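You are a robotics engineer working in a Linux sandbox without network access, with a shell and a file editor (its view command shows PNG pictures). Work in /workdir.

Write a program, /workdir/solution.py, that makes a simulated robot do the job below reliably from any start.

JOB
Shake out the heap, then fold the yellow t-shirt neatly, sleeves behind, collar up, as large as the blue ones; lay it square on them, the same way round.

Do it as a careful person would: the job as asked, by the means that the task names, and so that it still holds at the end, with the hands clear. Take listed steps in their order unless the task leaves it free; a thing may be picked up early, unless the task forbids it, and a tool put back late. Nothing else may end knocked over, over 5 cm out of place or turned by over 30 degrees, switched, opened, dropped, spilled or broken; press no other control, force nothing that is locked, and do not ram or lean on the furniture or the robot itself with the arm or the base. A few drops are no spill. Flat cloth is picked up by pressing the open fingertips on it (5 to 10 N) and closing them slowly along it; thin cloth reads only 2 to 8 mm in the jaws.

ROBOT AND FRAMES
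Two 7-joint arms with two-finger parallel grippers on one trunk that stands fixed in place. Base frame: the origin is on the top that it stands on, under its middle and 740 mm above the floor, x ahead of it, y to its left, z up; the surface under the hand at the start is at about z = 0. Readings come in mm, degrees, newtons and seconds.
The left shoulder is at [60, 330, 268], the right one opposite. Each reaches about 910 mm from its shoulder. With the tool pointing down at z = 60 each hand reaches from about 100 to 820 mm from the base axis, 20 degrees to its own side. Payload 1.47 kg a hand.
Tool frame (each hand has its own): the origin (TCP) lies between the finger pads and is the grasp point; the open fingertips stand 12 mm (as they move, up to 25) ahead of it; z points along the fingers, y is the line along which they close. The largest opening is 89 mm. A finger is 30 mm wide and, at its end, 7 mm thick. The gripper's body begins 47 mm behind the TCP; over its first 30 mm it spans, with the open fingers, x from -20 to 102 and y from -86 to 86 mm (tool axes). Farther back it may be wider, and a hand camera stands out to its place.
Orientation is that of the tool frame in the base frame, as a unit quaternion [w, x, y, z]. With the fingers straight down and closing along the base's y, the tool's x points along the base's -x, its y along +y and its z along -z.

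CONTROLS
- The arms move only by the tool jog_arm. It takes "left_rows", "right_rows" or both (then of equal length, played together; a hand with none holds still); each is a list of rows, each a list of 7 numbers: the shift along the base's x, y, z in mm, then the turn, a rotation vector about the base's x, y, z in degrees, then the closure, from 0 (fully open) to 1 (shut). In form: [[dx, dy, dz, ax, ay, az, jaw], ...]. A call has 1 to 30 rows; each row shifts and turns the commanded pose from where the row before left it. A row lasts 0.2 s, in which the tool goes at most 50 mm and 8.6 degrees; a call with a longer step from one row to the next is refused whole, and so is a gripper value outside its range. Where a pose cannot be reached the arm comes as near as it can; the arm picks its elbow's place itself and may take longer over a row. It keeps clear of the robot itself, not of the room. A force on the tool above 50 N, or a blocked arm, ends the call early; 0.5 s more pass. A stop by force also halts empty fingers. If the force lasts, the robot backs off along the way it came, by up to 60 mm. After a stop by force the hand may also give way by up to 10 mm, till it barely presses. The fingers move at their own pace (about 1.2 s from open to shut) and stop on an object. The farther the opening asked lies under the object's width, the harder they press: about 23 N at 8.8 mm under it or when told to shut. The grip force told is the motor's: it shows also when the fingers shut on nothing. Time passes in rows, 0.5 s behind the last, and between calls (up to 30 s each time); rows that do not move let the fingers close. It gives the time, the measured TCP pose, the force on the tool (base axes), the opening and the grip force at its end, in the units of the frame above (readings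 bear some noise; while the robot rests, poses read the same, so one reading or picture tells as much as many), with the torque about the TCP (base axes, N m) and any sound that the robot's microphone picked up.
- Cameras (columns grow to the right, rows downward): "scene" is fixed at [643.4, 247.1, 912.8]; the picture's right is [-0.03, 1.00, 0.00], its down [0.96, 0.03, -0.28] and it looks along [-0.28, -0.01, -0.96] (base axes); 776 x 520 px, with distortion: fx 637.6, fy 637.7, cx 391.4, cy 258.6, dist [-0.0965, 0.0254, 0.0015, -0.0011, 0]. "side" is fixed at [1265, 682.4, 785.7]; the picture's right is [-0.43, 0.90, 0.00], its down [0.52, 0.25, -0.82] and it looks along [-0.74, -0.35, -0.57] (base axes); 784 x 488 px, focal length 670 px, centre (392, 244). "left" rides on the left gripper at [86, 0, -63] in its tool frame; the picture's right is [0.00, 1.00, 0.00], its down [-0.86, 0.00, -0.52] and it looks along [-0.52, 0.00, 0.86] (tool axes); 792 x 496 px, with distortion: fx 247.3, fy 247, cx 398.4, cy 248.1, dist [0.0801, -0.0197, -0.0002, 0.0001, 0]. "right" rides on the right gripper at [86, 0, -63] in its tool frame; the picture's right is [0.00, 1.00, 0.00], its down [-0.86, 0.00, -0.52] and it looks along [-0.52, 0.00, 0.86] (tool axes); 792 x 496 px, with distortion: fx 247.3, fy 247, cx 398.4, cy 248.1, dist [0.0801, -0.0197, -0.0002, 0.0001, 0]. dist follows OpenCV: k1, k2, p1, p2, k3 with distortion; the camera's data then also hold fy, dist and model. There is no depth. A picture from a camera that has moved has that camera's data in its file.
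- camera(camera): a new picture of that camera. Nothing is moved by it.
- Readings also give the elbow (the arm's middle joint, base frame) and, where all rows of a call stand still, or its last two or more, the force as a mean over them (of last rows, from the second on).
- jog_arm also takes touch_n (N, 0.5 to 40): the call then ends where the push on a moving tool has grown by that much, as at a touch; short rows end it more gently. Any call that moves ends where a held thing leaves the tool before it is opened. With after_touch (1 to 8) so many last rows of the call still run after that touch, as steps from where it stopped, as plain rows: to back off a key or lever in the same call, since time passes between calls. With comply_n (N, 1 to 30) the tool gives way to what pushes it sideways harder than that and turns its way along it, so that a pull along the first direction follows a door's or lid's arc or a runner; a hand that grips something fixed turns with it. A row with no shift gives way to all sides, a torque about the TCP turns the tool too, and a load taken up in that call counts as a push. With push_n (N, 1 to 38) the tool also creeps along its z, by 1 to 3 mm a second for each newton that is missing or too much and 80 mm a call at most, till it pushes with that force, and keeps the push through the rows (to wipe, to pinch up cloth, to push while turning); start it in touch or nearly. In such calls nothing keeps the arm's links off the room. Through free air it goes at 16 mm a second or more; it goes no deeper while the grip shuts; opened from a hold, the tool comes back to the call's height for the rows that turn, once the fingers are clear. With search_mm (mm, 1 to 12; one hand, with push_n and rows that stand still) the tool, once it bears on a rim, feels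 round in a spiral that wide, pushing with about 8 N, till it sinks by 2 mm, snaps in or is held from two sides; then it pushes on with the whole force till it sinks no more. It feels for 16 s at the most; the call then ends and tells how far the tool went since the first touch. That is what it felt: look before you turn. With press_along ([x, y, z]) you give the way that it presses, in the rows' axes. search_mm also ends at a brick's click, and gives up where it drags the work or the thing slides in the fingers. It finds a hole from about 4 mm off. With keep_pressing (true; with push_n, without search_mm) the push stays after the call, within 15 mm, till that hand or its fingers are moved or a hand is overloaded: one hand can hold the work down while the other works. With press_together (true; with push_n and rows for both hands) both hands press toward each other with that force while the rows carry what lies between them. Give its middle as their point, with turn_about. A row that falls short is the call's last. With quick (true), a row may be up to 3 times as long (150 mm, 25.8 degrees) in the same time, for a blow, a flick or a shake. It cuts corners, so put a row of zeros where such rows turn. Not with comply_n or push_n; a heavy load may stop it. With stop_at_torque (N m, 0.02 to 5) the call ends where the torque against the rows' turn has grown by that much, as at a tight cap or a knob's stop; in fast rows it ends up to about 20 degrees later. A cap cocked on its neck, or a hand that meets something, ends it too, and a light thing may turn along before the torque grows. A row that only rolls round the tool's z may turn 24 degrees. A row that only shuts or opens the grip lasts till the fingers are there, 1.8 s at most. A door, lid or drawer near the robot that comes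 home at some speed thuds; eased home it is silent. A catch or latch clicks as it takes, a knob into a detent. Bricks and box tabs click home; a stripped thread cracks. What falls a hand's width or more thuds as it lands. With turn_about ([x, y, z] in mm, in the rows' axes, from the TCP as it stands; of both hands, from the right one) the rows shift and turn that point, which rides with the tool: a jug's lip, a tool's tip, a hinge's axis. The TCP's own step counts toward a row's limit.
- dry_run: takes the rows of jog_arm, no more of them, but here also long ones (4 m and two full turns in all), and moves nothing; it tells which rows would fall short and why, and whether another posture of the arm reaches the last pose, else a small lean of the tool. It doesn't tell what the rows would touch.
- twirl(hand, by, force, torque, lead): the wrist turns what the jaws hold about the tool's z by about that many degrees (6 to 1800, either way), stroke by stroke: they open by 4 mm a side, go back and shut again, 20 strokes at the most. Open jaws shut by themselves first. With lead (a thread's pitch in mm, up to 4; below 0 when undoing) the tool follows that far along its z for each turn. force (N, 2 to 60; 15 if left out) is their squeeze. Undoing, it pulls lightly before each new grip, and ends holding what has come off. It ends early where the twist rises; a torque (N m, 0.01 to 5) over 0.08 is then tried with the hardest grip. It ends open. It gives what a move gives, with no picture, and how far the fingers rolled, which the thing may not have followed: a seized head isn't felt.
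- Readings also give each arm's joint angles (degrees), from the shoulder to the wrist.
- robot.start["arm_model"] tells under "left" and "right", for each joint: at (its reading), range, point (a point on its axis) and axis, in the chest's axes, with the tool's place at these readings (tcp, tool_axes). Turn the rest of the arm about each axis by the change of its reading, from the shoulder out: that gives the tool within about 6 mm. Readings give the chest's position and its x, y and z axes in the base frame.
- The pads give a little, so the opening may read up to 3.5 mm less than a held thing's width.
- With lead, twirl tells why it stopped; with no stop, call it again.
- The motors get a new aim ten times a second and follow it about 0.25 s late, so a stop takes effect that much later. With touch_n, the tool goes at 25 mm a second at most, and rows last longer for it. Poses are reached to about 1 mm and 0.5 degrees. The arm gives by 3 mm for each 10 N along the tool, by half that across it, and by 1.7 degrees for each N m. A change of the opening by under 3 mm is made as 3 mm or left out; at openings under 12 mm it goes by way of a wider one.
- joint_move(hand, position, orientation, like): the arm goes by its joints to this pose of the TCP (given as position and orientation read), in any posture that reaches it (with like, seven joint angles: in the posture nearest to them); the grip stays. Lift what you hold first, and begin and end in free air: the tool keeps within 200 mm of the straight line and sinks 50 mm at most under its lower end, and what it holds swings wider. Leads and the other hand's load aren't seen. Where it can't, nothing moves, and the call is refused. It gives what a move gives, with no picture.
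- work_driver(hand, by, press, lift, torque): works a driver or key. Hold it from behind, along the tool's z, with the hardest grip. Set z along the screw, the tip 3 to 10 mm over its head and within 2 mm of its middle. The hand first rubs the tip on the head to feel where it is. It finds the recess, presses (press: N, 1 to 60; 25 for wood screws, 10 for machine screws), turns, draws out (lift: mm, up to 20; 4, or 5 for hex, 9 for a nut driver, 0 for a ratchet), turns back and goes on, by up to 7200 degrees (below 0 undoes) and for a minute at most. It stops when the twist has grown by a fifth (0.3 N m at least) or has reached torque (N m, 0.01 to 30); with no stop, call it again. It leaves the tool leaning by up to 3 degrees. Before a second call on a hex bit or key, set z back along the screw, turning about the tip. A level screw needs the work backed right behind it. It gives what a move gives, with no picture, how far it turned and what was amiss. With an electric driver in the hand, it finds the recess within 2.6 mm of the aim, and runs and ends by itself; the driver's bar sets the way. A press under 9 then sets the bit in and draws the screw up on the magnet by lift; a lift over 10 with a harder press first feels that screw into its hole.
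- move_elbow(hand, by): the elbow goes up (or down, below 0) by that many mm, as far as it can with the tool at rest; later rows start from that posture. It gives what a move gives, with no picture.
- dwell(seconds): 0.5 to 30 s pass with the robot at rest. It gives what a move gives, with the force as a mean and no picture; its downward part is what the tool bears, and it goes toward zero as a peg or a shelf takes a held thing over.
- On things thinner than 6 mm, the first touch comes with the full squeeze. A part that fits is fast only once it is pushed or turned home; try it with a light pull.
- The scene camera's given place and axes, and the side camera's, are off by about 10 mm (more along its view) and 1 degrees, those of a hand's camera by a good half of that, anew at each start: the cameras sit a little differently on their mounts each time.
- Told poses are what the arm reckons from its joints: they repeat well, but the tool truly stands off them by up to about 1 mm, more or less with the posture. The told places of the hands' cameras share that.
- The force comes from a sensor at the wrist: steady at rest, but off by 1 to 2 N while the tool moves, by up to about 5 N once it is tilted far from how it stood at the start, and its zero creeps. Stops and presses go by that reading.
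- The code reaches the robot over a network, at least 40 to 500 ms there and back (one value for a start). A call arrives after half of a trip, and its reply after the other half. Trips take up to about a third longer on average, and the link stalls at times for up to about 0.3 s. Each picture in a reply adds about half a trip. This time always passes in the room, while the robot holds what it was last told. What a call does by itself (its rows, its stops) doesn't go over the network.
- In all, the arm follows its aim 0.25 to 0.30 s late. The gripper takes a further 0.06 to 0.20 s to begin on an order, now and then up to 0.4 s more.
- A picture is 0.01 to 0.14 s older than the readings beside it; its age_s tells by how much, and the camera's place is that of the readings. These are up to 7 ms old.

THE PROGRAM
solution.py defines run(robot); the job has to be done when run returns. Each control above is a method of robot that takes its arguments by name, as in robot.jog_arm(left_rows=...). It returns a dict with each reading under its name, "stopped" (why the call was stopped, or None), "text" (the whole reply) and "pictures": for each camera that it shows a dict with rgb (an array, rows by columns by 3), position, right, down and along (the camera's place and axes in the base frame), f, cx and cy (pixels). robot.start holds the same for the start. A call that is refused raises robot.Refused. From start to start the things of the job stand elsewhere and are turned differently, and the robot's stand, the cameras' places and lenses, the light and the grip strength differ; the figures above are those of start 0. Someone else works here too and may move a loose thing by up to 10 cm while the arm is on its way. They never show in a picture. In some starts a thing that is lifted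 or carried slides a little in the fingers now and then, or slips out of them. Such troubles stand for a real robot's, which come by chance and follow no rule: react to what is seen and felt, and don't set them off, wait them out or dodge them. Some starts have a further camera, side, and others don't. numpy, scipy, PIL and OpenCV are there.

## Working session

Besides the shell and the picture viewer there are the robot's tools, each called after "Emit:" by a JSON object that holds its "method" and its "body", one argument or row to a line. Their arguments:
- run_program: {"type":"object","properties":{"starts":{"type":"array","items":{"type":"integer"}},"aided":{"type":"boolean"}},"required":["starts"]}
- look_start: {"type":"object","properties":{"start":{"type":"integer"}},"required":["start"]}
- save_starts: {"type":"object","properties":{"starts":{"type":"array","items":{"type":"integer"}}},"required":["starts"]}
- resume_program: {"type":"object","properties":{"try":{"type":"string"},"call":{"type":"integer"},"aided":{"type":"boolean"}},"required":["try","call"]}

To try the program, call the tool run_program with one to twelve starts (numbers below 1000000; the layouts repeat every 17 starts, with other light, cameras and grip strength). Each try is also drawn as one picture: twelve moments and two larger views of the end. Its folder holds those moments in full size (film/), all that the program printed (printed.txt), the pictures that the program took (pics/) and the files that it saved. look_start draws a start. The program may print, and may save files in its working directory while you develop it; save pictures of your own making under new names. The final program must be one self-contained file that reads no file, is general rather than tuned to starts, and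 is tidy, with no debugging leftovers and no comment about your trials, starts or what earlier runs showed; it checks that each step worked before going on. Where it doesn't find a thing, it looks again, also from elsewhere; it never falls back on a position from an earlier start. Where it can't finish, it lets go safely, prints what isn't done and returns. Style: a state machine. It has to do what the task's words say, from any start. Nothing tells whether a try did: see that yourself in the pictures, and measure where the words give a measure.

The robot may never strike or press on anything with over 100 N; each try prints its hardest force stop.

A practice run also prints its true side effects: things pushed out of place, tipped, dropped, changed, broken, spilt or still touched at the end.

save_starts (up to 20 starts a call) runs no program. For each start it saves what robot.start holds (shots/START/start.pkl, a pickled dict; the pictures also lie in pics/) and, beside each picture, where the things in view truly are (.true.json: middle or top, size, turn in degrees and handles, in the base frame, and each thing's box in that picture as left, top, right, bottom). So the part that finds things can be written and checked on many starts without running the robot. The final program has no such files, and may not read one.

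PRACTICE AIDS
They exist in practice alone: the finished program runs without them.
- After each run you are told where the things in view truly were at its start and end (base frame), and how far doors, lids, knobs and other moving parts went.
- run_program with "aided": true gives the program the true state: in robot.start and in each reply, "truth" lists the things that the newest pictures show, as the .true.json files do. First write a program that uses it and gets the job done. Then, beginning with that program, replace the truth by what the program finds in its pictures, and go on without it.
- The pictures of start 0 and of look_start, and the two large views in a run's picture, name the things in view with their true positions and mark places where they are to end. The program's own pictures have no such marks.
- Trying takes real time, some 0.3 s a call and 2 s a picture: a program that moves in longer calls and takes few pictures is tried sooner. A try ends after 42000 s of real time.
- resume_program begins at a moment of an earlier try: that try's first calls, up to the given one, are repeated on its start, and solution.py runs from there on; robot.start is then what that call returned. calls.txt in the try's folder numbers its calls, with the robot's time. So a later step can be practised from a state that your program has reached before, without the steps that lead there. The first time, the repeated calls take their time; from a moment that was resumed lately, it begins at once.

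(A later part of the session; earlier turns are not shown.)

View /tmp/m.jpg

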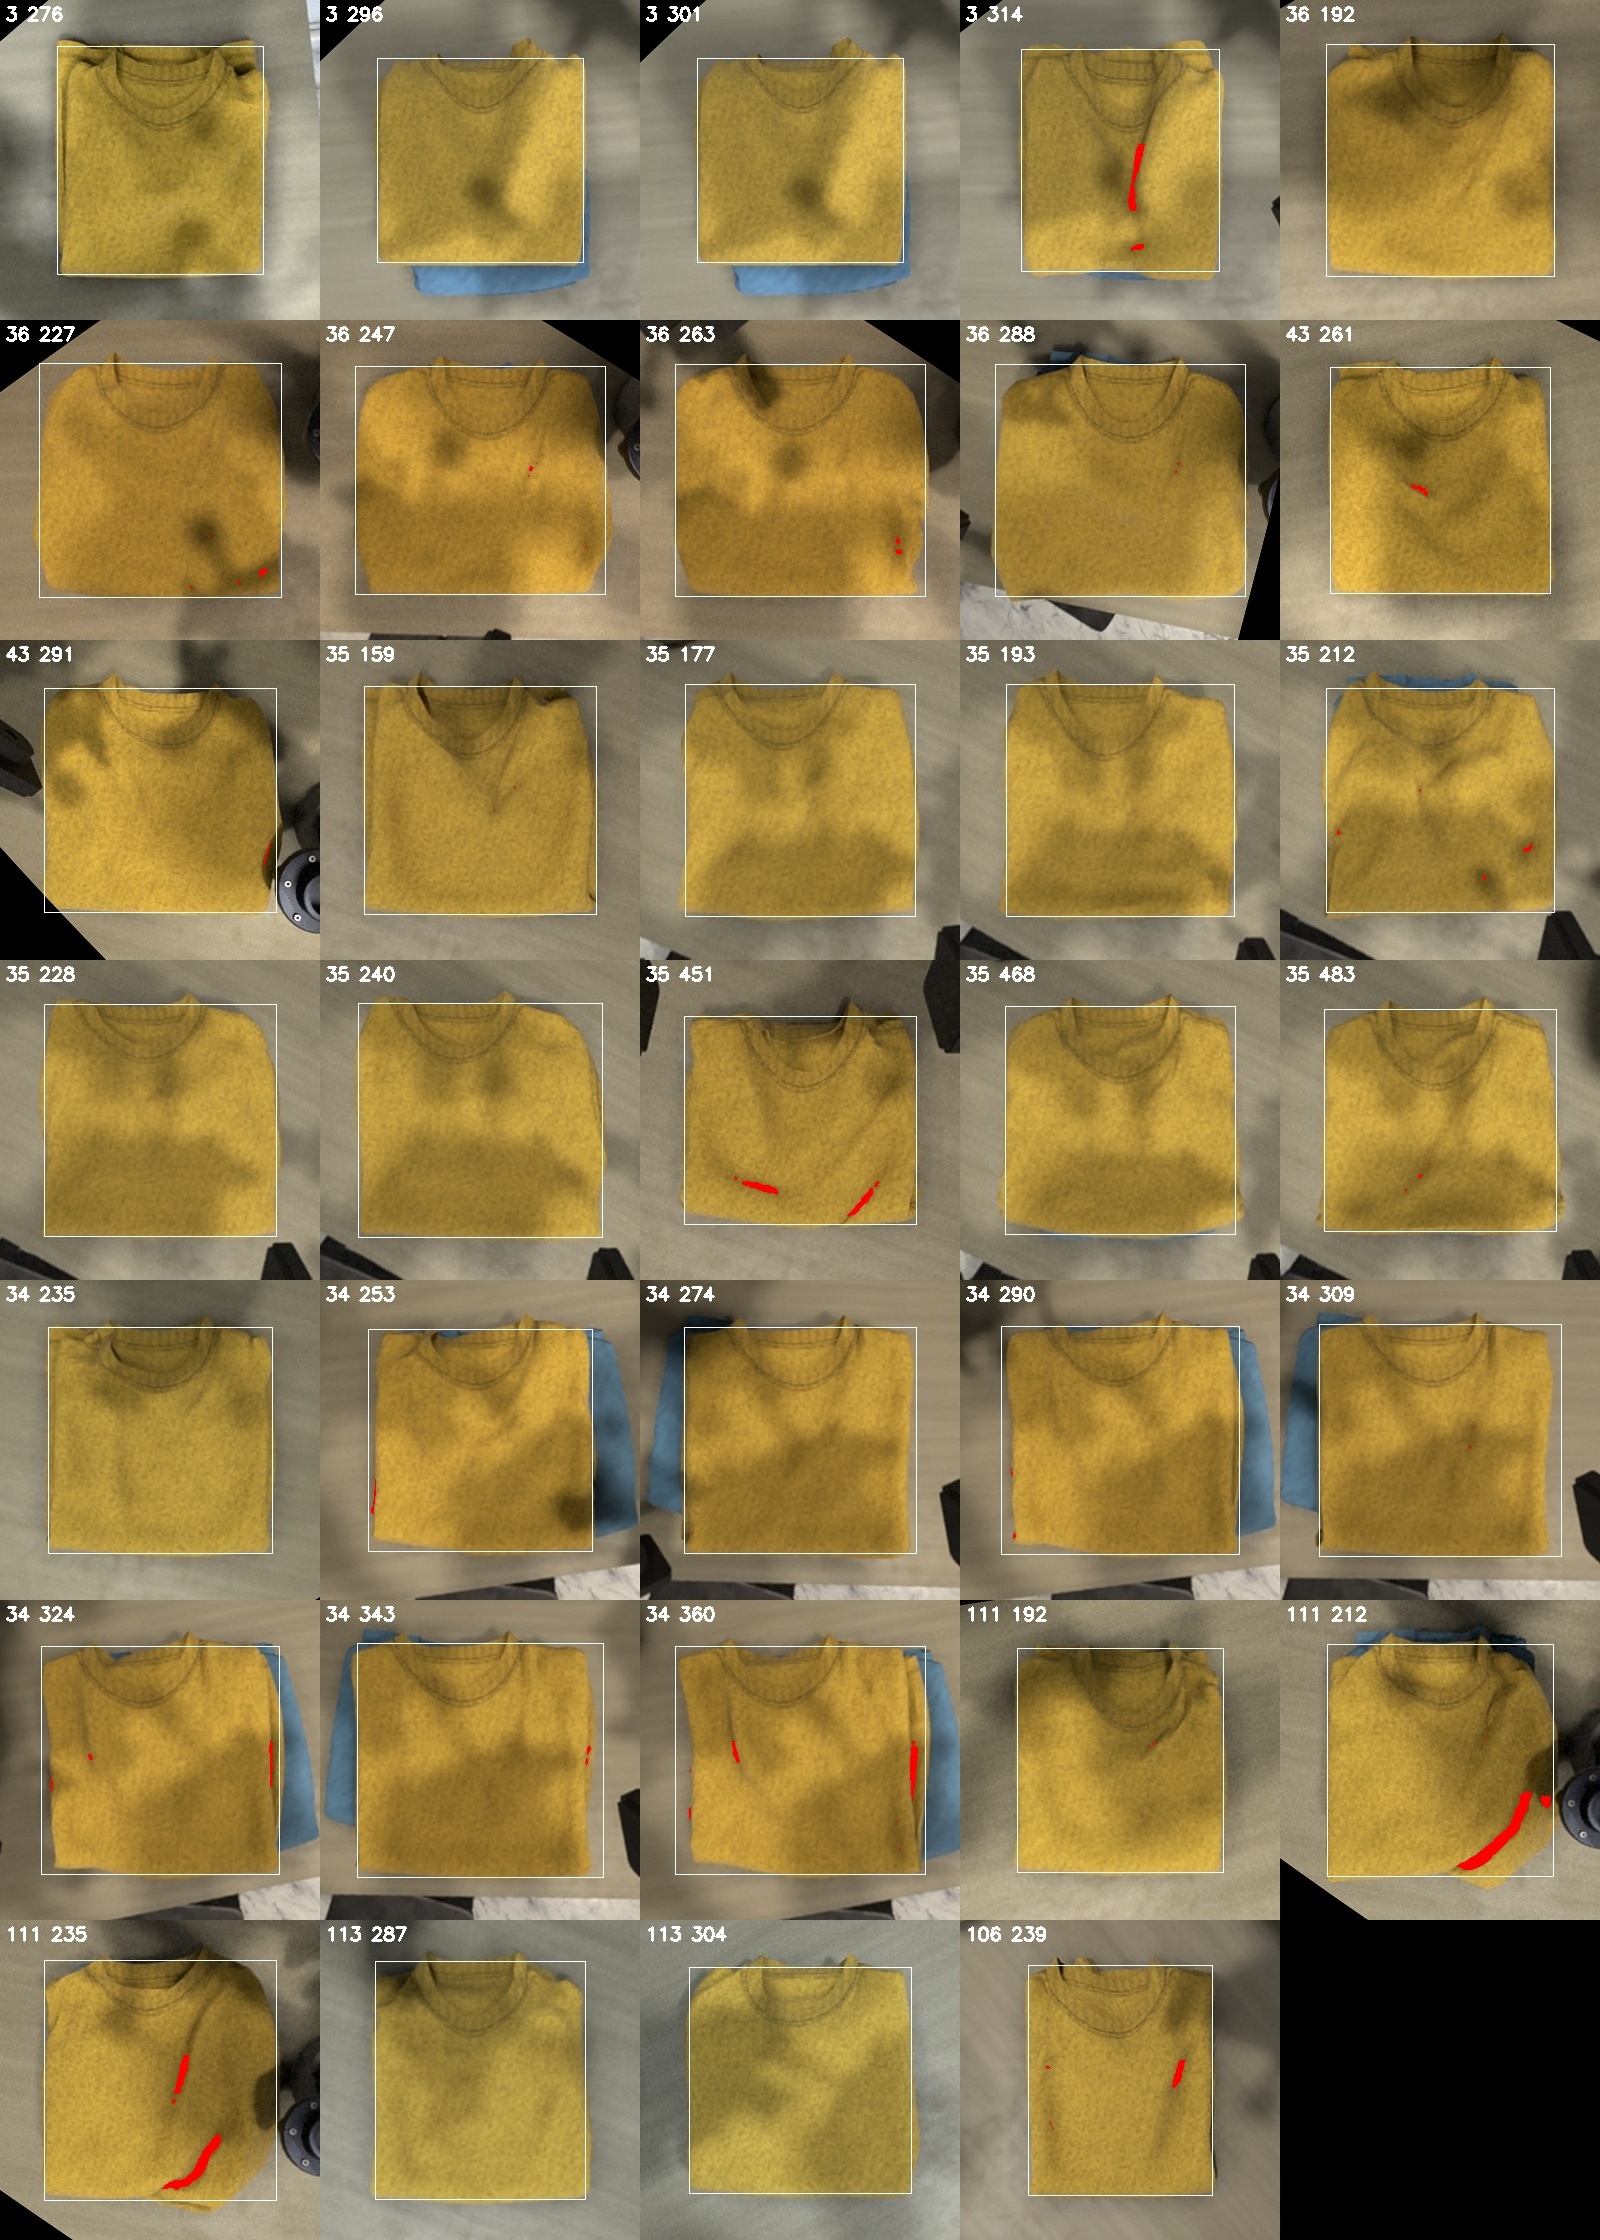

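```bash
cd /workdir; ls; wc -l src/*.py; cat src/b_arm.py
```

```text
data
dev
pics
q
runs
shots
solution.py
src
start0
   182 src/a_geom.py
   449 src/b_arm.py
   157 src/c_body.py
   341 src/d_sight.py
   408 src/e_moves.py
   517 src/f_plans.py
   196 src/g_eyes.py
   137 src/h_holds.py
   236 src/i_job.py
   155 src/z_weights.py
  2778 total


# ---------------------------------------------------------------- the arms and the room

# Spheres round the right arm standing upright: link, place from the shoulder, radius. The left is its mirror image.
LINK_SPHERES = np.array([
    (0, 0, 0, -225, 54), (0, 0, 0, -150, 46), (0, 0, 0, -70, 46), (0, 0, 15, 0, 50),
    (1, 0, 75, 0, 52), (1, 0, 80, 65, 50), (1, 0, 65, 135, 52), (1, 0, 0, 155, 48),
    (2, 10, 0, 225, 48), (2, 52, 15, 293, 48), (2, 52, -30, 293, 48),
    (3, 52, -80, 293, 48), (3, 15, -80, 345, 48), (3, -25, -60, 390, 48), (3, -25, 0, 400, 47),
    (4, -25, 0, 470, 44), (4, -25, -50, 555, 40), (4, -25, -55, 635, 42),
    (5, -25, 0, 635, 45), (5, -101, 0, 625, 48), (5, -101, 0, 700, 46)], float)
# A hand's place is that of its shut fingertips, this far ahead of the TCP.
TIP = 25.0
# Spheres round the gripper and its camera, in tool axes from the fingertips.
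TOOL_SPHERES = np.array([(0, 0, -155, 52), (0, 0, -110, 48), (0, 52, -73, 30), (0, -52, -73, 30),
                         (86, 0, -88, 24), (-45, 0, -115, 25), (0, 0, -35, 22)], float)
RADII = np.r_[LINK_SPHERES[:, 4], TOOL_SPHERES[:, 3]]
SHOULDER, WRIST, GRIPPER = 8, 17, len(LINK_SPHERES)   # where these parts end or begin among the spheres
FLOOR_GRACE = np.r_[[999] * SHOULDER, [12] * (GRIPPER - SHOULDER), 12, 12, 32, 32, 12, 12, 999]
POLE = [((0, 0, 0), (0, 0, 60), 50), ((45, 0, 100), (-100, 0, 100), 32),
        ((-5, 0, 120), (-160, 0, 780), 24), ((-110, -25, 825), (-110, 25, 825), 75)]
STRAIGHT_ELBOW = 26.0
ROOMY = 40.0        # a gap that leaves room to spare
OWN_MARGIN = 12.0   # the controller keeps a hand farther from its own column than it must
TUCKED = np.array([0, -42, 0, 156, 0, 66, 0])     # joint angles with the arm drawn in
TABLE_LENGTH, TABLE_DEPTH = 1446.0, 816.0
SHELF_DEPTH, SHELF_HEIGHT, SHELF_MARGIN, WALL_MARGIN = 300.0, 678.0, 30.0, 20.0


class Arm:
    """Kinematics of one arm, for many postures at once (radians)."""

    def __init__(self, model, chest, mirrored):
        self.at = np.radians(model["at"])
        self.limits = np.radians(model["range"])
        self.points = np.array(model["point"]) + chest
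        self.axes = unit(model["axis"])
        self.base = at_height(self.points[0], 0)
        self.tool = Rotation.from_matrix(np.array(model["tool_axes"]).T).as_matrix()
        self.tip = np.array(model["tcp"]) + chest + TIP * self.tool[:, 2]
        self.cross = np.array([np.cross(np.eye(3), a) for a in self.axes])
        self.cross2 = self.cross @ self.cross
        turns, shifts = self.chain(np.zeros((1, 7)))
        link = LINK_SPHERES[:, 0].astype(int)
        upright = self.points[0] + LINK_SPHERES[:, 1:4] * [1, -1 if mirrored else 1, 1]
        self.link = np.r_[link, np.full(len(TOOL_SPHERES), 6)]
        self.centres = np.r_[np.einsum("sab,sa->sb", turns[0, link], upright - shifts[0, link]),
                             self.tip + TOOL_SPHERES[:, :3] @ self.tool.T]

    def chain(self, q):
        d = (q - self.at)[..., None, None]
        turns = np.eye(3) + np.sin(d) * self.cross + (1 - np.cos(d)) * self.cross2
        shifts = self.points[..., None] - turns @ self.points[..., None]
        for j in range(1, 7):
            shifts[:, j] = shifts[:, j - 1] + turns[:, j - 1] @ shifts[:, j]
            turns[:, j] = turns[:, j - 1] @ turns[:, j]
        return turns, shifts[..., 0]

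    def pose(self, q):
        turns, shifts = self.chain(q)
        return turns[:, 6] @ self.tip + shifts[:, 6], turns[:, 6] @ self.tool

    def spheres(self, q):
        turns, shifts = self.chain(q)
        return np.einsum("nsab,sb->nsa", turns[:, self.link], self.centres) + shifts[:, self.link]

    def plainness(self, q):
        """Above 0 where a joint move can be trusted to end in the posture: the wrist is well ahead of the first axis."""
        wrist = self.spheres(q)[:, WRIST + 1] - self.base
        return np.minimum(200 * (q[:, 1] + 1), (wrist * heading(np.degrees(q[:, 0] * self.axes[0, 2]))).sum(1) - 110)

    def plain(self, q):
        return self.plainness(q) > 0

    def confine(self, room):
        """An arm that stands too near a wall to turn past it keeps to the side that it is on."""
        q = np.tile(np.radians(TUCKED), (70, 1))
        q[:, 0] = np.linspace(*self.limits[0], len(q))
        gaps = (room.from_walls(self.spheres(q)) - RADII).min(1)
        if gaps.min() < -50:
            self.limits[0, int(q[gaps.argmin(), 0] > self.at[0])] = q[gaps.argmin(), 0]

    def follow(self, q, position, frame, steps):
        """Go toward tool poses with the least joint motion, as the arm's controller does. Also gives the miss."""
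        for _ in range(steps):
            turns, shifts = self.chain(q)
            tip = turns[:, 6] @ self.tip + shifts[:, 6]
            axes = (turns @ self.axes[..., None])[..., 0]
            levers = tip[:, None] - (turns @ self.points[..., None])[..., 0] - shifts
            jacobian = np.concatenate([np.cross(axes, levers), 200 * axes], 2)
            m = frame @ np.swapaxes(turns[:, 6] @ self.tool, 1, 2)
            twist = np.stack([m[:, 2, 1] - m[:, 1, 2], m[:, 0, 2] - m[:, 2, 0], m[:, 1, 0] - m[:, 0, 1]], 1) / 2
            angle = np.arctan2(norm(twist), (np.einsum("nii->n", m) - 1) / 2)
            error = np.c_[position - tip, 200 * unit(twist) * angle[:, None]]
            gram = np.swapaxes(jacobian, 1, 2) @ jacobian + 30 * np.eye(6)
            dq = (jacobian @ np.linalg.solve(gram, error[..., None]))[..., 0]
            dq *= np.minimum(1, 0.5 / np.maximum(np.abs(dq).max(1), 1e-9))[:, None]
            q = np.clip(q + dq, self.limits[:, 0], self.limits[:, 1])
        return q, norm(error)

    def postures(self, position, frame, swivel):
        """An elbow-up posture for each tool pose, with the elbow swung out by about so much. Also gives the miss."""
        wrist = position - 272 * frame[:, :, 2] - self.points[0]
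        around = np.arctan2(wrist[:, 1], wrist[:, 0])
        reach = np.clip(norm(wrist) - 50, 120, 620)
        hand = self.axes[0, 2]
        q = np.zeros((len(position), 7))
        q[:, 2] = swivel
        q[:, 0] = hand * around - 0.7 * q[:, 2]
        q[:, 0] -= 2 * np.pi * np.round((q[:, 0] - self.limits[0].mean()) / (2 * np.pi))
        q[:, 3] = 0.4 + np.arccos((reach ** 2 - 298 ** 2 - 351 ** 2) / (2 * 298 * 351))
        q[:, 1] = np.arctan2(norm(wrist[:, :2]), wrist[:, 2]) - 0.5 * q[:, 3]
        q[:, 5] = np.pi - q[:, 1] - q[:, 3]
        twist = turn_between(self.pose(q)[1], frame)
        q[:, 6] = -hand * twist[:, 2]
        return self.follow(np.clip(q, self.limits[:, 0], self.limits[:, 1]), position, frame, 14)


class Room:
    """The table, with a wall and shelves along one side, a wall at one end and a fan off the other."""

    def __init__(self, angle, end, wall):
        self.pile = None
        self.place(angle, end, wall)

    def place(self, angle, end, wall):
        self.axes = np.array([heading(angle), heading(angle + 90), UP])   # to the free end, to the wall, up
        self.end, self.wall = end, wall
        self.table = Box([end - TABLE_LENGTH / 2, wall - TABLE_DEPTH / 2, 0] @ self.axes, angle, (TABLE_DEPTH, TABLE_LENGTH))

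    def on_table(self, points):
        """How far inside the table's outline the points lie."""
        u, v = points @ self.axes[0] - self.end, points @ self.axes[1] - self.wall
        return np.minimum(np.minimum(-u, u + TABLE_LENGTH), np.minimum(-v, v + TABLE_DEPTH))

    def from_walls(self, points):
        return np.minimum(self.wall - points @ self.axes[1], points @ self.axes[0] - self.end + TABLE_LENGTH)

    def ground(self, points, overhang=0.0):
        """The height at which cloth would lie at these points: it drapes down from the pile, or from so far beyond it."""
        if self.pile is None:
            return 0 * points[..., 0]
        return self.pile.height * np.clip(0.8 - (self.pile.outside(points) - overhang) / 50, 0, 1)

    def gaps(self, centres):
        """The gap between each sphere of an arm and the nearest fixed thing."""
        u, v, z = np.moveaxis(centres @ self.axes.T - [self.end, self.wall, 0], -1, 0)
        beside, below = np.maximum(-SHELF_DEPTH - v, 0), np.maximum(SHELF_HEIGHT - z, 0)
        shelf = np.sqrt(beside ** 2 + below ** 2 + np.maximum(u - 10, 0) ** 2)
        along = np.maximum(np.minimum(np.abs(u + 215), np.abs(u + TABLE_LENGTH - 215)) - 25, 0)
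        bracket = np.sqrt(along ** 2 + np.maximum(-255 - v, 0) ** 2 + np.maximum(SHELF_HEIGHT - 25 - z, 0) ** 2)
        fan = np.sqrt((u - 470) ** 2 + (v + 420) ** 2 + (z - 250) ** 2) - 260
        gap = np.minimum.reduce([shelf - SHELF_MARGIN, bracket - SHELF_MARGIN / 2, fan, self.from_walls(centres) - WALL_MARGIN])
        for a, b, radius in POLE:
            gap = np.minimum(gap, segment_distance(centres, a, b) - radius)
        floor = np.hypot(z - self.ground(centres), np.minimum(self.on_table(centres), 0))
        return np.minimum(gap, floor + FLOOR_GRACE) - RADII


def sphere_gaps(a, a_radii, b, b_radii):
    """For each sphere of a, the gap to the nearest of b."""
    squares = (a * a).sum(-1)[..., None] + (b * b).sum(-1)[..., None, :] - 2 * a @ np.swapaxes(b, -1, -2)
    return (np.sqrt(np.maximum(squares, 0)) - b_radii).min(-1) - a_radii


def winding(centres):
    """How far an arm with these spheres is wound round the pole."""
    x, y, z = np.moveaxis(centres, -1, 0)
    return np.unwrap(np.arctan2(y, x + 0.235 * np.maximum(z - 100, 0)))[..., -1]


def sag(frame, opening):
    """How far the lowest corner of the fingertips of a leaning hand lies under their middle."""
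    return np.abs(frame[..., 2, :2]) @ [15, opening / 2 + 4]


def easy_lean(away):
    """How far the tool had best lean outward at points this far from its arm's foot: more where high or far."""
    radius, z = norm(away[..., :2]), away[..., 2]
    return np.maximum(np.clip((z - 200) * 0.22, 0, 75) * np.clip((radius - 220) / 250, 0, 1),
                      np.clip((np.hypot(radius, 0.5 * z) - 660) * 0.27, 0, 70))


class Planner:
    """Finds postures and paths that keep the arms off the room, the pole and each other."""

    def __init__(self, arms, room):
        self.arms, self.room = arms, room
        for arm in arms.values():
            arm.confine(room)
        self.rng = np.random.default_rng(0)
        self.known = collections.defaultdict(list)      # the settings of courses found so far, by their length
        # What stays of an arm wherever it is moved aside: its column and the room round its shoulder.
        rank = np.arange(len(RADII))
        column = np.where(rank[:, None] < 4, UP * (45 + 70 * rank[:, None]),
                          55 * heading(60.0 * rank) + UP * (270 + 60 * ((rank[:, None] - 4) // 6)))
        self.columns = {hand: arm.base + column for hand, arm in arms.items()}
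        # What hanging cloth has to pass: x, y and radius of the feet, the pole and the bar on it.
        self.posts = np.array([(*arm.base[:2], 52) for arm in arms.values()] + [(0, 0, 46), (-70, 0, 36)])

    def gaps(self, centres, others=None):
        """The gaps from an arm's spheres to the room, to its own shoulder and to the other arm's spheres."""
        own = sphere_gaps(centres[..., WRIST:, :], RADII[WRIST:], centres[..., :SHOULDER + 1, :], RADII[:SHOULDER + 1])
        between = [] if others is None else [sphere_gaps(centres, RADII, others, RADII)]
        return np.concatenate([self.room.gaps(centres)[..., 4:], own - OWN_MARGIN, *between], -1)

    def clearance(self, hand, q, others=None):
        return self.gaps(self.arms[hand].spheres(q), others).min(-1)

    def faults(self, hand, q, miss, gaps):
        """What is amiss in each posture: 0 where there is room to spare, over 3 where it will not do."""
        limits = self.arms[hand].limits
        spare = np.degrees(np.minimum(q - limits[:, 0], limits[:, 1] - q))
        spare[..., 3] = np.minimum(spare[..., 3], (np.degrees(q[..., 3]) - STRAIGHT_ELBOW) / 2)
        return np.maximum(np.concatenate([(ROOMY - gaps) / 9, (10 - spare) / 2.5, miss[..., None] / 3 - 1], -1), 0)

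    def strain(self, hand, q, miss, others=None):
        """Under 1 for a posture with room to spare, over 10 for one that will not do."""
        return self.faults(hand, q, miss, self.gaps(self.arms[hand].spheres(q), others)).max(-1) ** 2

    def tucked(self, hand):
        """A posture with the arm drawn in and turned to where it has room."""
        q = np.radians(TUCKED + self.rng.normal(size=(12, 7)) * [50, 5, 5, 4, 5, 10, 30])
        return q[(self.clearance(hand, q, self.columns[other(hand)]) + 99 * self.arms[hand].plain(q)).argmax()]

    def route(self, hand, start, goal, others, floor):
        """Postures that lead from start to goal by straight joint moves, the hand staying above floor.
        Among the postures tried on the way are some with the arm tucked in, to turn past the pole."""
        arm = self.arms[hand]
        ends = np.array([start, goal])
        at_ends = self.clearance(hand, ends, others)
        floor = min(floor, arm.pose(ends)[0][:, 2].min() - 15)

        def roomy(q):
            """Only near a tight start or goal may the arm be as tight as there."""
            least = (at_ends - 3 + 25 * np.abs(q[:, None] - ends).max(2)).min(1)
            return self.clearance(hand, q, others) > np.minimum(least, 25)

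        def free(a, b):
            q = (a[:, None] + np.linspace(0, 1, 22)[:, None] * (b - a)[:, None]).reshape(-1, 7)
            ok = roomy(q) & (arm.pose(q)[0][:, 2] > floor)
            return ok.reshape(len(a), -1).all(1)

        if free(ends[:1], ends[1:])[0]:
            return [goal]
        trees = [[[start]], [[goal]]]
        for attempt in range(14):
            mix = self.rng.uniform(-0.1, 1.1, size=(150, 7))
            via = start + mix * (goal - start) + self.rng.normal(size=(150, 7)) * (0.2 + 0.06 * attempt)
            if attempt:
                via[:60, 1:6] = np.radians(TUCKED[1:6] + self.rng.normal(size=(60, 5)) * [12, 12, 9, 15, 20])
                via[:30, 0] = ends[np.arange(30) % 2, 0] + 0.15 * self.rng.normal(size=30)
            via = np.clip(via, arm.limits[:, 0] + 0.1, arm.limits[:, 1] - 0.1)
            via = via[roomy(via) & arm.plain(via)]
            if not len(via):
                continue
            links = []
            for tree in trees:
                tips = np.array([branch[-1] for branch in tree])
                nearest = np.abs(via[:, None] - tips).max(2).argmin(1)
                links.append((nearest, free(tips[nearest], via)))
            both = np.flatnonzero(links[0][1] & links[1][1])
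            if len(both):
                paths = [trees[0][links[0][0][i]] + [via[i]] + trees[1][links[1][0][i]][::-1] for i in both]
                path = min(paths, key=lambda path: np.abs(np.diff(path, axis=0)).max(1).sum())
                short = [start]
                while len(path) > 1:
                    reached = free(np.tile(path[0], (len(path) - 1, 1)), np.array(path[1:]))
                    path = path[1 + max(np.flatnonzero(reached), default=0):]
                    short.append(path[0])
                return short[1:]
            for tree, (nearest, ok) in zip(trees, links):
                tree += [tree[nearest[i]] + [via[i]] for i in np.flatnonzero(ok)[:25]]
        return None


class Key:
    """A key point of a hand's path. The tool points down at a yaw and leans along a level vector, in degrees.
    The planner may add as much turn about the tool's x (roll), y (pitch) and z (swing) as given, and may shift
    the hands together along x, y and z and turn them about their middle by as much as they may roam.
    A key that leaves no turn open gets what the key before it gets."""

    def __init__(self, position, yaw, loose=(0, 0, 0), lean=0 * UP, roam=(0, 0, 0, 0)):
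        self.position, self.yaw = np.array(position, float), float(yaw)
        self.loose, self.lean, self.roam = loose, lean, roam

    def frame(self):
        return tool_down(self.yaw, norm(self.lean), bearing(self.lean))


def between_keys(places, frames, stages):
    """Poses part of the way from key to key: stage 2.5 is midway between keys 2 and 3."""
    key = np.minimum(np.asarray(stages).astype(int), places.shape[-2] - 2)
    share = (stages - key)[..., None]
    turn = turn_between(frames[..., key, :, :], frames[..., key + 1, :, :])
    return ((1 - share) * places[..., key, :] + share * places[..., key + 1, :], spin(share * turn) @ frames[..., key, :, :])


class Course:
    """The way of one hand or both along their keys. What the keys leave open is settled by numbers from -1 to 1:
    for each hand the swivel of its elbow at the start and its turns at each key, then the roaming at each key."""

    def __init__(self, planner, keys):
        self.planner, self.hands = planner, list(keys)
        self.places, self.yaws, self.loose, self.wanted = (
            {hand: np.array([part(key) for key in keys[hand]], float) for hand in keys}
            for part in (lambda key: key.position, lambda key: key.yaw, lambda key: key.loose, Key.frame))
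        self.roam = np.array([key.roam for key in keys[self.hands[0]]], float)
        self.count = count = len(self.roam)
        self.leads = np.maximum.accumulate(np.arange(count) * self.loose[self.hands[0]].any(1))
        self.play = np.concatenate([np.r_[1, self.loose[hand].ravel()] for hand in keys] + [self.roam.ravel()])
        self.owners = np.r_[np.tile(np.r_[0, np.repeat(range(count), 3)], len(keys)), np.repeat(range(count), 4)]
        index = np.arange(len(self.play))
        self.numbers = {hand: np.r_[index[k * (1 + 3 * count):][:1 + 3 * count], index[-4 * count:]] for k, hand in enumerate(keys)}
        legs = np.max([np.maximum(norm(np.diff(self.places[hand], axis=0)) / 70, np.abs(np.diff(self.yaws[hand])) / 20)
                       for hand in keys], 0)
        self.stages = np.r_[0, np.concatenate([key + np.linspace(0, 1, int(leg) + 2)[1:] for key, leg in enumerate(legs)])]
        self.begun = None       # the arms' postures at the first of the stages, once they are on their way
        self.grips = self.settled = self.postures = self.strain = self.cost = None

    def key_poses(self, hand, numbers):
        turns = (numbers[:, 1:1 + 3 * self.count].reshape(-1, self.count, 3) * self.loose[hand])[:, self.leads]
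        roams = (numbers[:, -4 * self.count:].reshape(-1, self.count, 4) * self.roam)[:, self.leads]
        axes = np.radians(turns[..., None, :]) * tool_down(self.yaws[hand])
        both = spin(np.radians(roams[..., 3:]) * UP)
        frames = both @ spin(axes[..., 2]) @ spin(axes[..., 0] + axes[..., 1]) @ self.wanted[hand]
        middle = np.mean(list(self.places.values()), 0)
        places = middle + roams[..., :3] + (both @ (self.places[hand] - middle)[..., None])[..., 0]
        return places + sag(frames, 0.0)[..., None] * UP, frames

    def poses(self, stage):
        """Each hand's place and frame at a key, or part of the way on to the next."""
        keys = {hand: self.key_poses(hand, self.settled[None, self.numbers[hand]]) for hand in self.hands}
        return {hand: between_keys(places[0], frames[0], np.float64(stage)) for hand, (places, frames) in keys.items()}

    def widen(self, change, first=0):
        """Move the hands' keys from the first on apart by so much."""
        line = unit((self.places["left"] - self.places["right"]) * [1, 1, 0])
        line[:first] = 0
        self.places = {hand: self.places[hand] + side * change / 2 * line for hand, side in zip(HANDS, (1, -1))}

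    def correct(self, shifts, keys):
        """Shift so many of each hand's keys. The later ones only follow the change of the span."""
        if len(shifts) == 2:
            self.widen((shifts["left"] - shifts["right"]) @ unit(self.places["left"][1] - self.places["right"][1]), keys)
        for hand, shift in shifts.items():
            self.places[hand][:keys] += shift

    def track(self, hand, numbers):
        """One arm's postures, spheres and faults at all stages, and what else is not to its liking."""
        planner, arm = self.planner, self.planner.arms[hand]
        places, frames = self.key_poses(hand, numbers)
        if self.begun:
            q, miss = np.tile(self.begun[hand], (len(numbers), 1)), np.zeros(len(numbers))
            places[:, int(self.stages[0])], frames[:, int(self.stages[0])] = arm.pose(q)
        else:
            q, miss = arm.postures(places[:, 0], frames[:, 0], 1.3 * numbers[:, 0])
            miss = np.maximum(miss, 13 - 0.4 * arm.plainness(q))
        places, frames = between_keys(places, frames, self.stages)
        steps = [(q, miss)]
        for stage in range(1, len(self.stages)):
            steps.append(arm.follow(steps[-1][0], places[:, stage], frames[:, stage], 3))
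        q, miss = (np.stack(part, 1) for part in zip(*steps))
        centres = arm.spheres(q.reshape(-1, 7)).reshape(*miss.shape, -1, 3)
        miss[:, 1:] += 40 * np.maximum.accumulate(np.abs(np.diff(winding(centres))) > np.pi, 1)
        gaps = planner.gaps(centres, planner.columns[other(hand)] if len(self.hands) == 1 else None)
        angles = np.degrees(q)
        # The controller is hard to foretell with the elbow shut or swung far out, or with the wrist straight.
        unsure = np.maximum(np.c_[angles[..., 3] - 145, np.abs(angles[..., 2]) - 75, 50 - 2 * np.abs(angles[..., 5])], 0) / 20
        dislikes = np.c_[unsure, 0.8 * np.diff(q, axis=1).reshape(len(q), -1), 0.5 * numbers]
        return q, centres, planner.faults(hand, q, miss, gaps).reshape(len(q), -1), dislikes

    def judge(self, settings):
        """For many settings of the numbers: the residuals of each arm and of the pair, the strain and the postures."""
        faults, dislikes, postures, centres = {}, {}, {}, {}
        for hand in self.hands:
            numbers, back = np.unique(settings[:, self.numbers[hand]], axis=0, return_inverse=True)
            postures[hand], centres[hand], faults[hand], dislikes[hand] = (part[back.ravel()] for part in self.track(hand, numbers))
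        if len(self.hands) == 2:
            left, right = centres["left"], centres["right"]
            cloth = left[..., -1:, :2] + np.linspace(0, 1, 6)[:, None] * (right - left)[..., -1:, :2]
            gaps = np.concatenate([sphere_gaps(left, RADII, right, RADII),
                                   sphere_gaps(cloth, -20, self.planner.posts[:, :2], self.planner.posts[:, 2])], -1)
            faults["pair"] = np.maximum(ROOMY - gaps, 0).reshape(len(gaps), -1) / 9
        residuals = {part: np.c_[0.6 * amiss ** 1.5, dislikes.get(part, amiss[:, :0])] for part, amiss in faults.items()}
        return residuals, np.max([amiss.max(1) for amiss in faults.values()], 0) ** 2, postures

    def choose(self, settings):
        """Keep the best of these settings."""
        residuals, strains, postures = self.judge(settings)
        costs = sum((part ** 2).sum(1) for part in residuals.values())
        best = costs.argmin()
        self.settled, self.strain, self.cost = settings[best], strains[best], costs[best]
        self.postures = {hand: postures[hand][best] for hand in self.hands}

    def draft(self, count=64):
        """Settle the numbers roughly: draw some round an easy lean, and pair the best of each hand.
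        Those of earlier courses are tried too."""
        rng, settings = self.planner.rng, np.zeros((count, len(self.play)))
        for hand in self.hands:
            away, loose = self.places[hand] - self.planner.arms[hand].base, np.maximum(self.loose[hand], 1)
            easy = np.einsum("kab,ka->kb", tool_down(self.yaws[hand]), easy_lean(away)[:, None] * heading(bearing(away) - 90))
            drift = (0.85 * rng.normal(size=(count, 1, 3)) + 0.35 * rng.normal(size=(count, self.count, 3))) * np.linspace(0, 1.5, count)[:, None, None]
            turns = np.clip(easy / loose, -1, 1) + 0.5 * drift * np.minimum(loose, 50) / loose
            settings[:, self.numbers[hand][:1 + turns[0].size]] = np.c_[0.45 * rng.normal(size=count), turns.reshape(count, -1)]
        settings = np.clip(settings, -1, 1) * (self.play > 0)
        residuals, pairs = self.judge(settings)[0], np.zeros((7 ** len(self.hands), len(self.play)))
        for hand, ranks in zip(self.hands, np.indices([7] * len(self.hands))):
            best = np.argsort((residuals[hand] ** 2).sum(1))[ranks.ravel()]
            pairs[:, self.numbers[hand]] = settings[best][:, self.numbers[hand]]
        self.choose(np.array([*pairs, *self.planner.known[len(self.play)][-12:]]) * (self.play > 0))
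        return self

    def polish(self, rounds=14):
        """Improve the numbers by damped least squares."""
        nudges = 0.02 * np.eye(len(self.play))[self.play > 0]
        for done in range(rounds):
            cost, now = self.cost, self.settled
            residuals = np.concatenate(list(self.judge(np.r_[[now], now + nudges])[0].values()), 1)
            slopes = residuals[1:] - residuals[0]
            pull = -slopes @ residuals[0]
            free = np.sign(pull) * now[self.play > 0] < 1
            gram = slopes[free] @ slopes[free].T
            steps = [np.linalg.solve(gram + damping * np.eye(len(gram)), pull[free]) @ nudges[free]
                     for damping in 2e-5 * max(cost, 10) * 4.0 ** np.arange(-1, 6)]
            self.choose(np.clip(now + np.r_[[0 * now], steps], -1, 1))
            if self.cost > cost - max(0.04 * cost, 0.4) or (self.strain > 14 and self.cost * (self.cost / cost) ** (rounds - done) > 600):
                break
        return self

    def prove(self):
        """Tells whether the course also holds between its stages."""
        self.stages = np.interp(np.arange(2 * len(self.stages) - 1) / 2, np.arange(len(self.stages)), self.stages)
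        planned, cost = self.strain, self.cost
        self.choose(self.settled[None])
        if self.strain > max(planned + 1.5, 5):
            self.polish(4)
        self.cost = cost + 2 * (self.strain - planned)
        return self.strain < 10

    def go_on(self, key, postures):
        """Reckon the rest of the way anew from the arms' true postures at a key. Tells whether it can be done."""
        self.begun, self.stages, self.play = postures, self.stages[self.stages >= key], self.play * (self.owners > key)
        planned = self.strain
        self.choose(self.settled[None])
        if self.strain > max(planned + 1.5, 5):
            self.polish(5)
        return self.strain < 14
```

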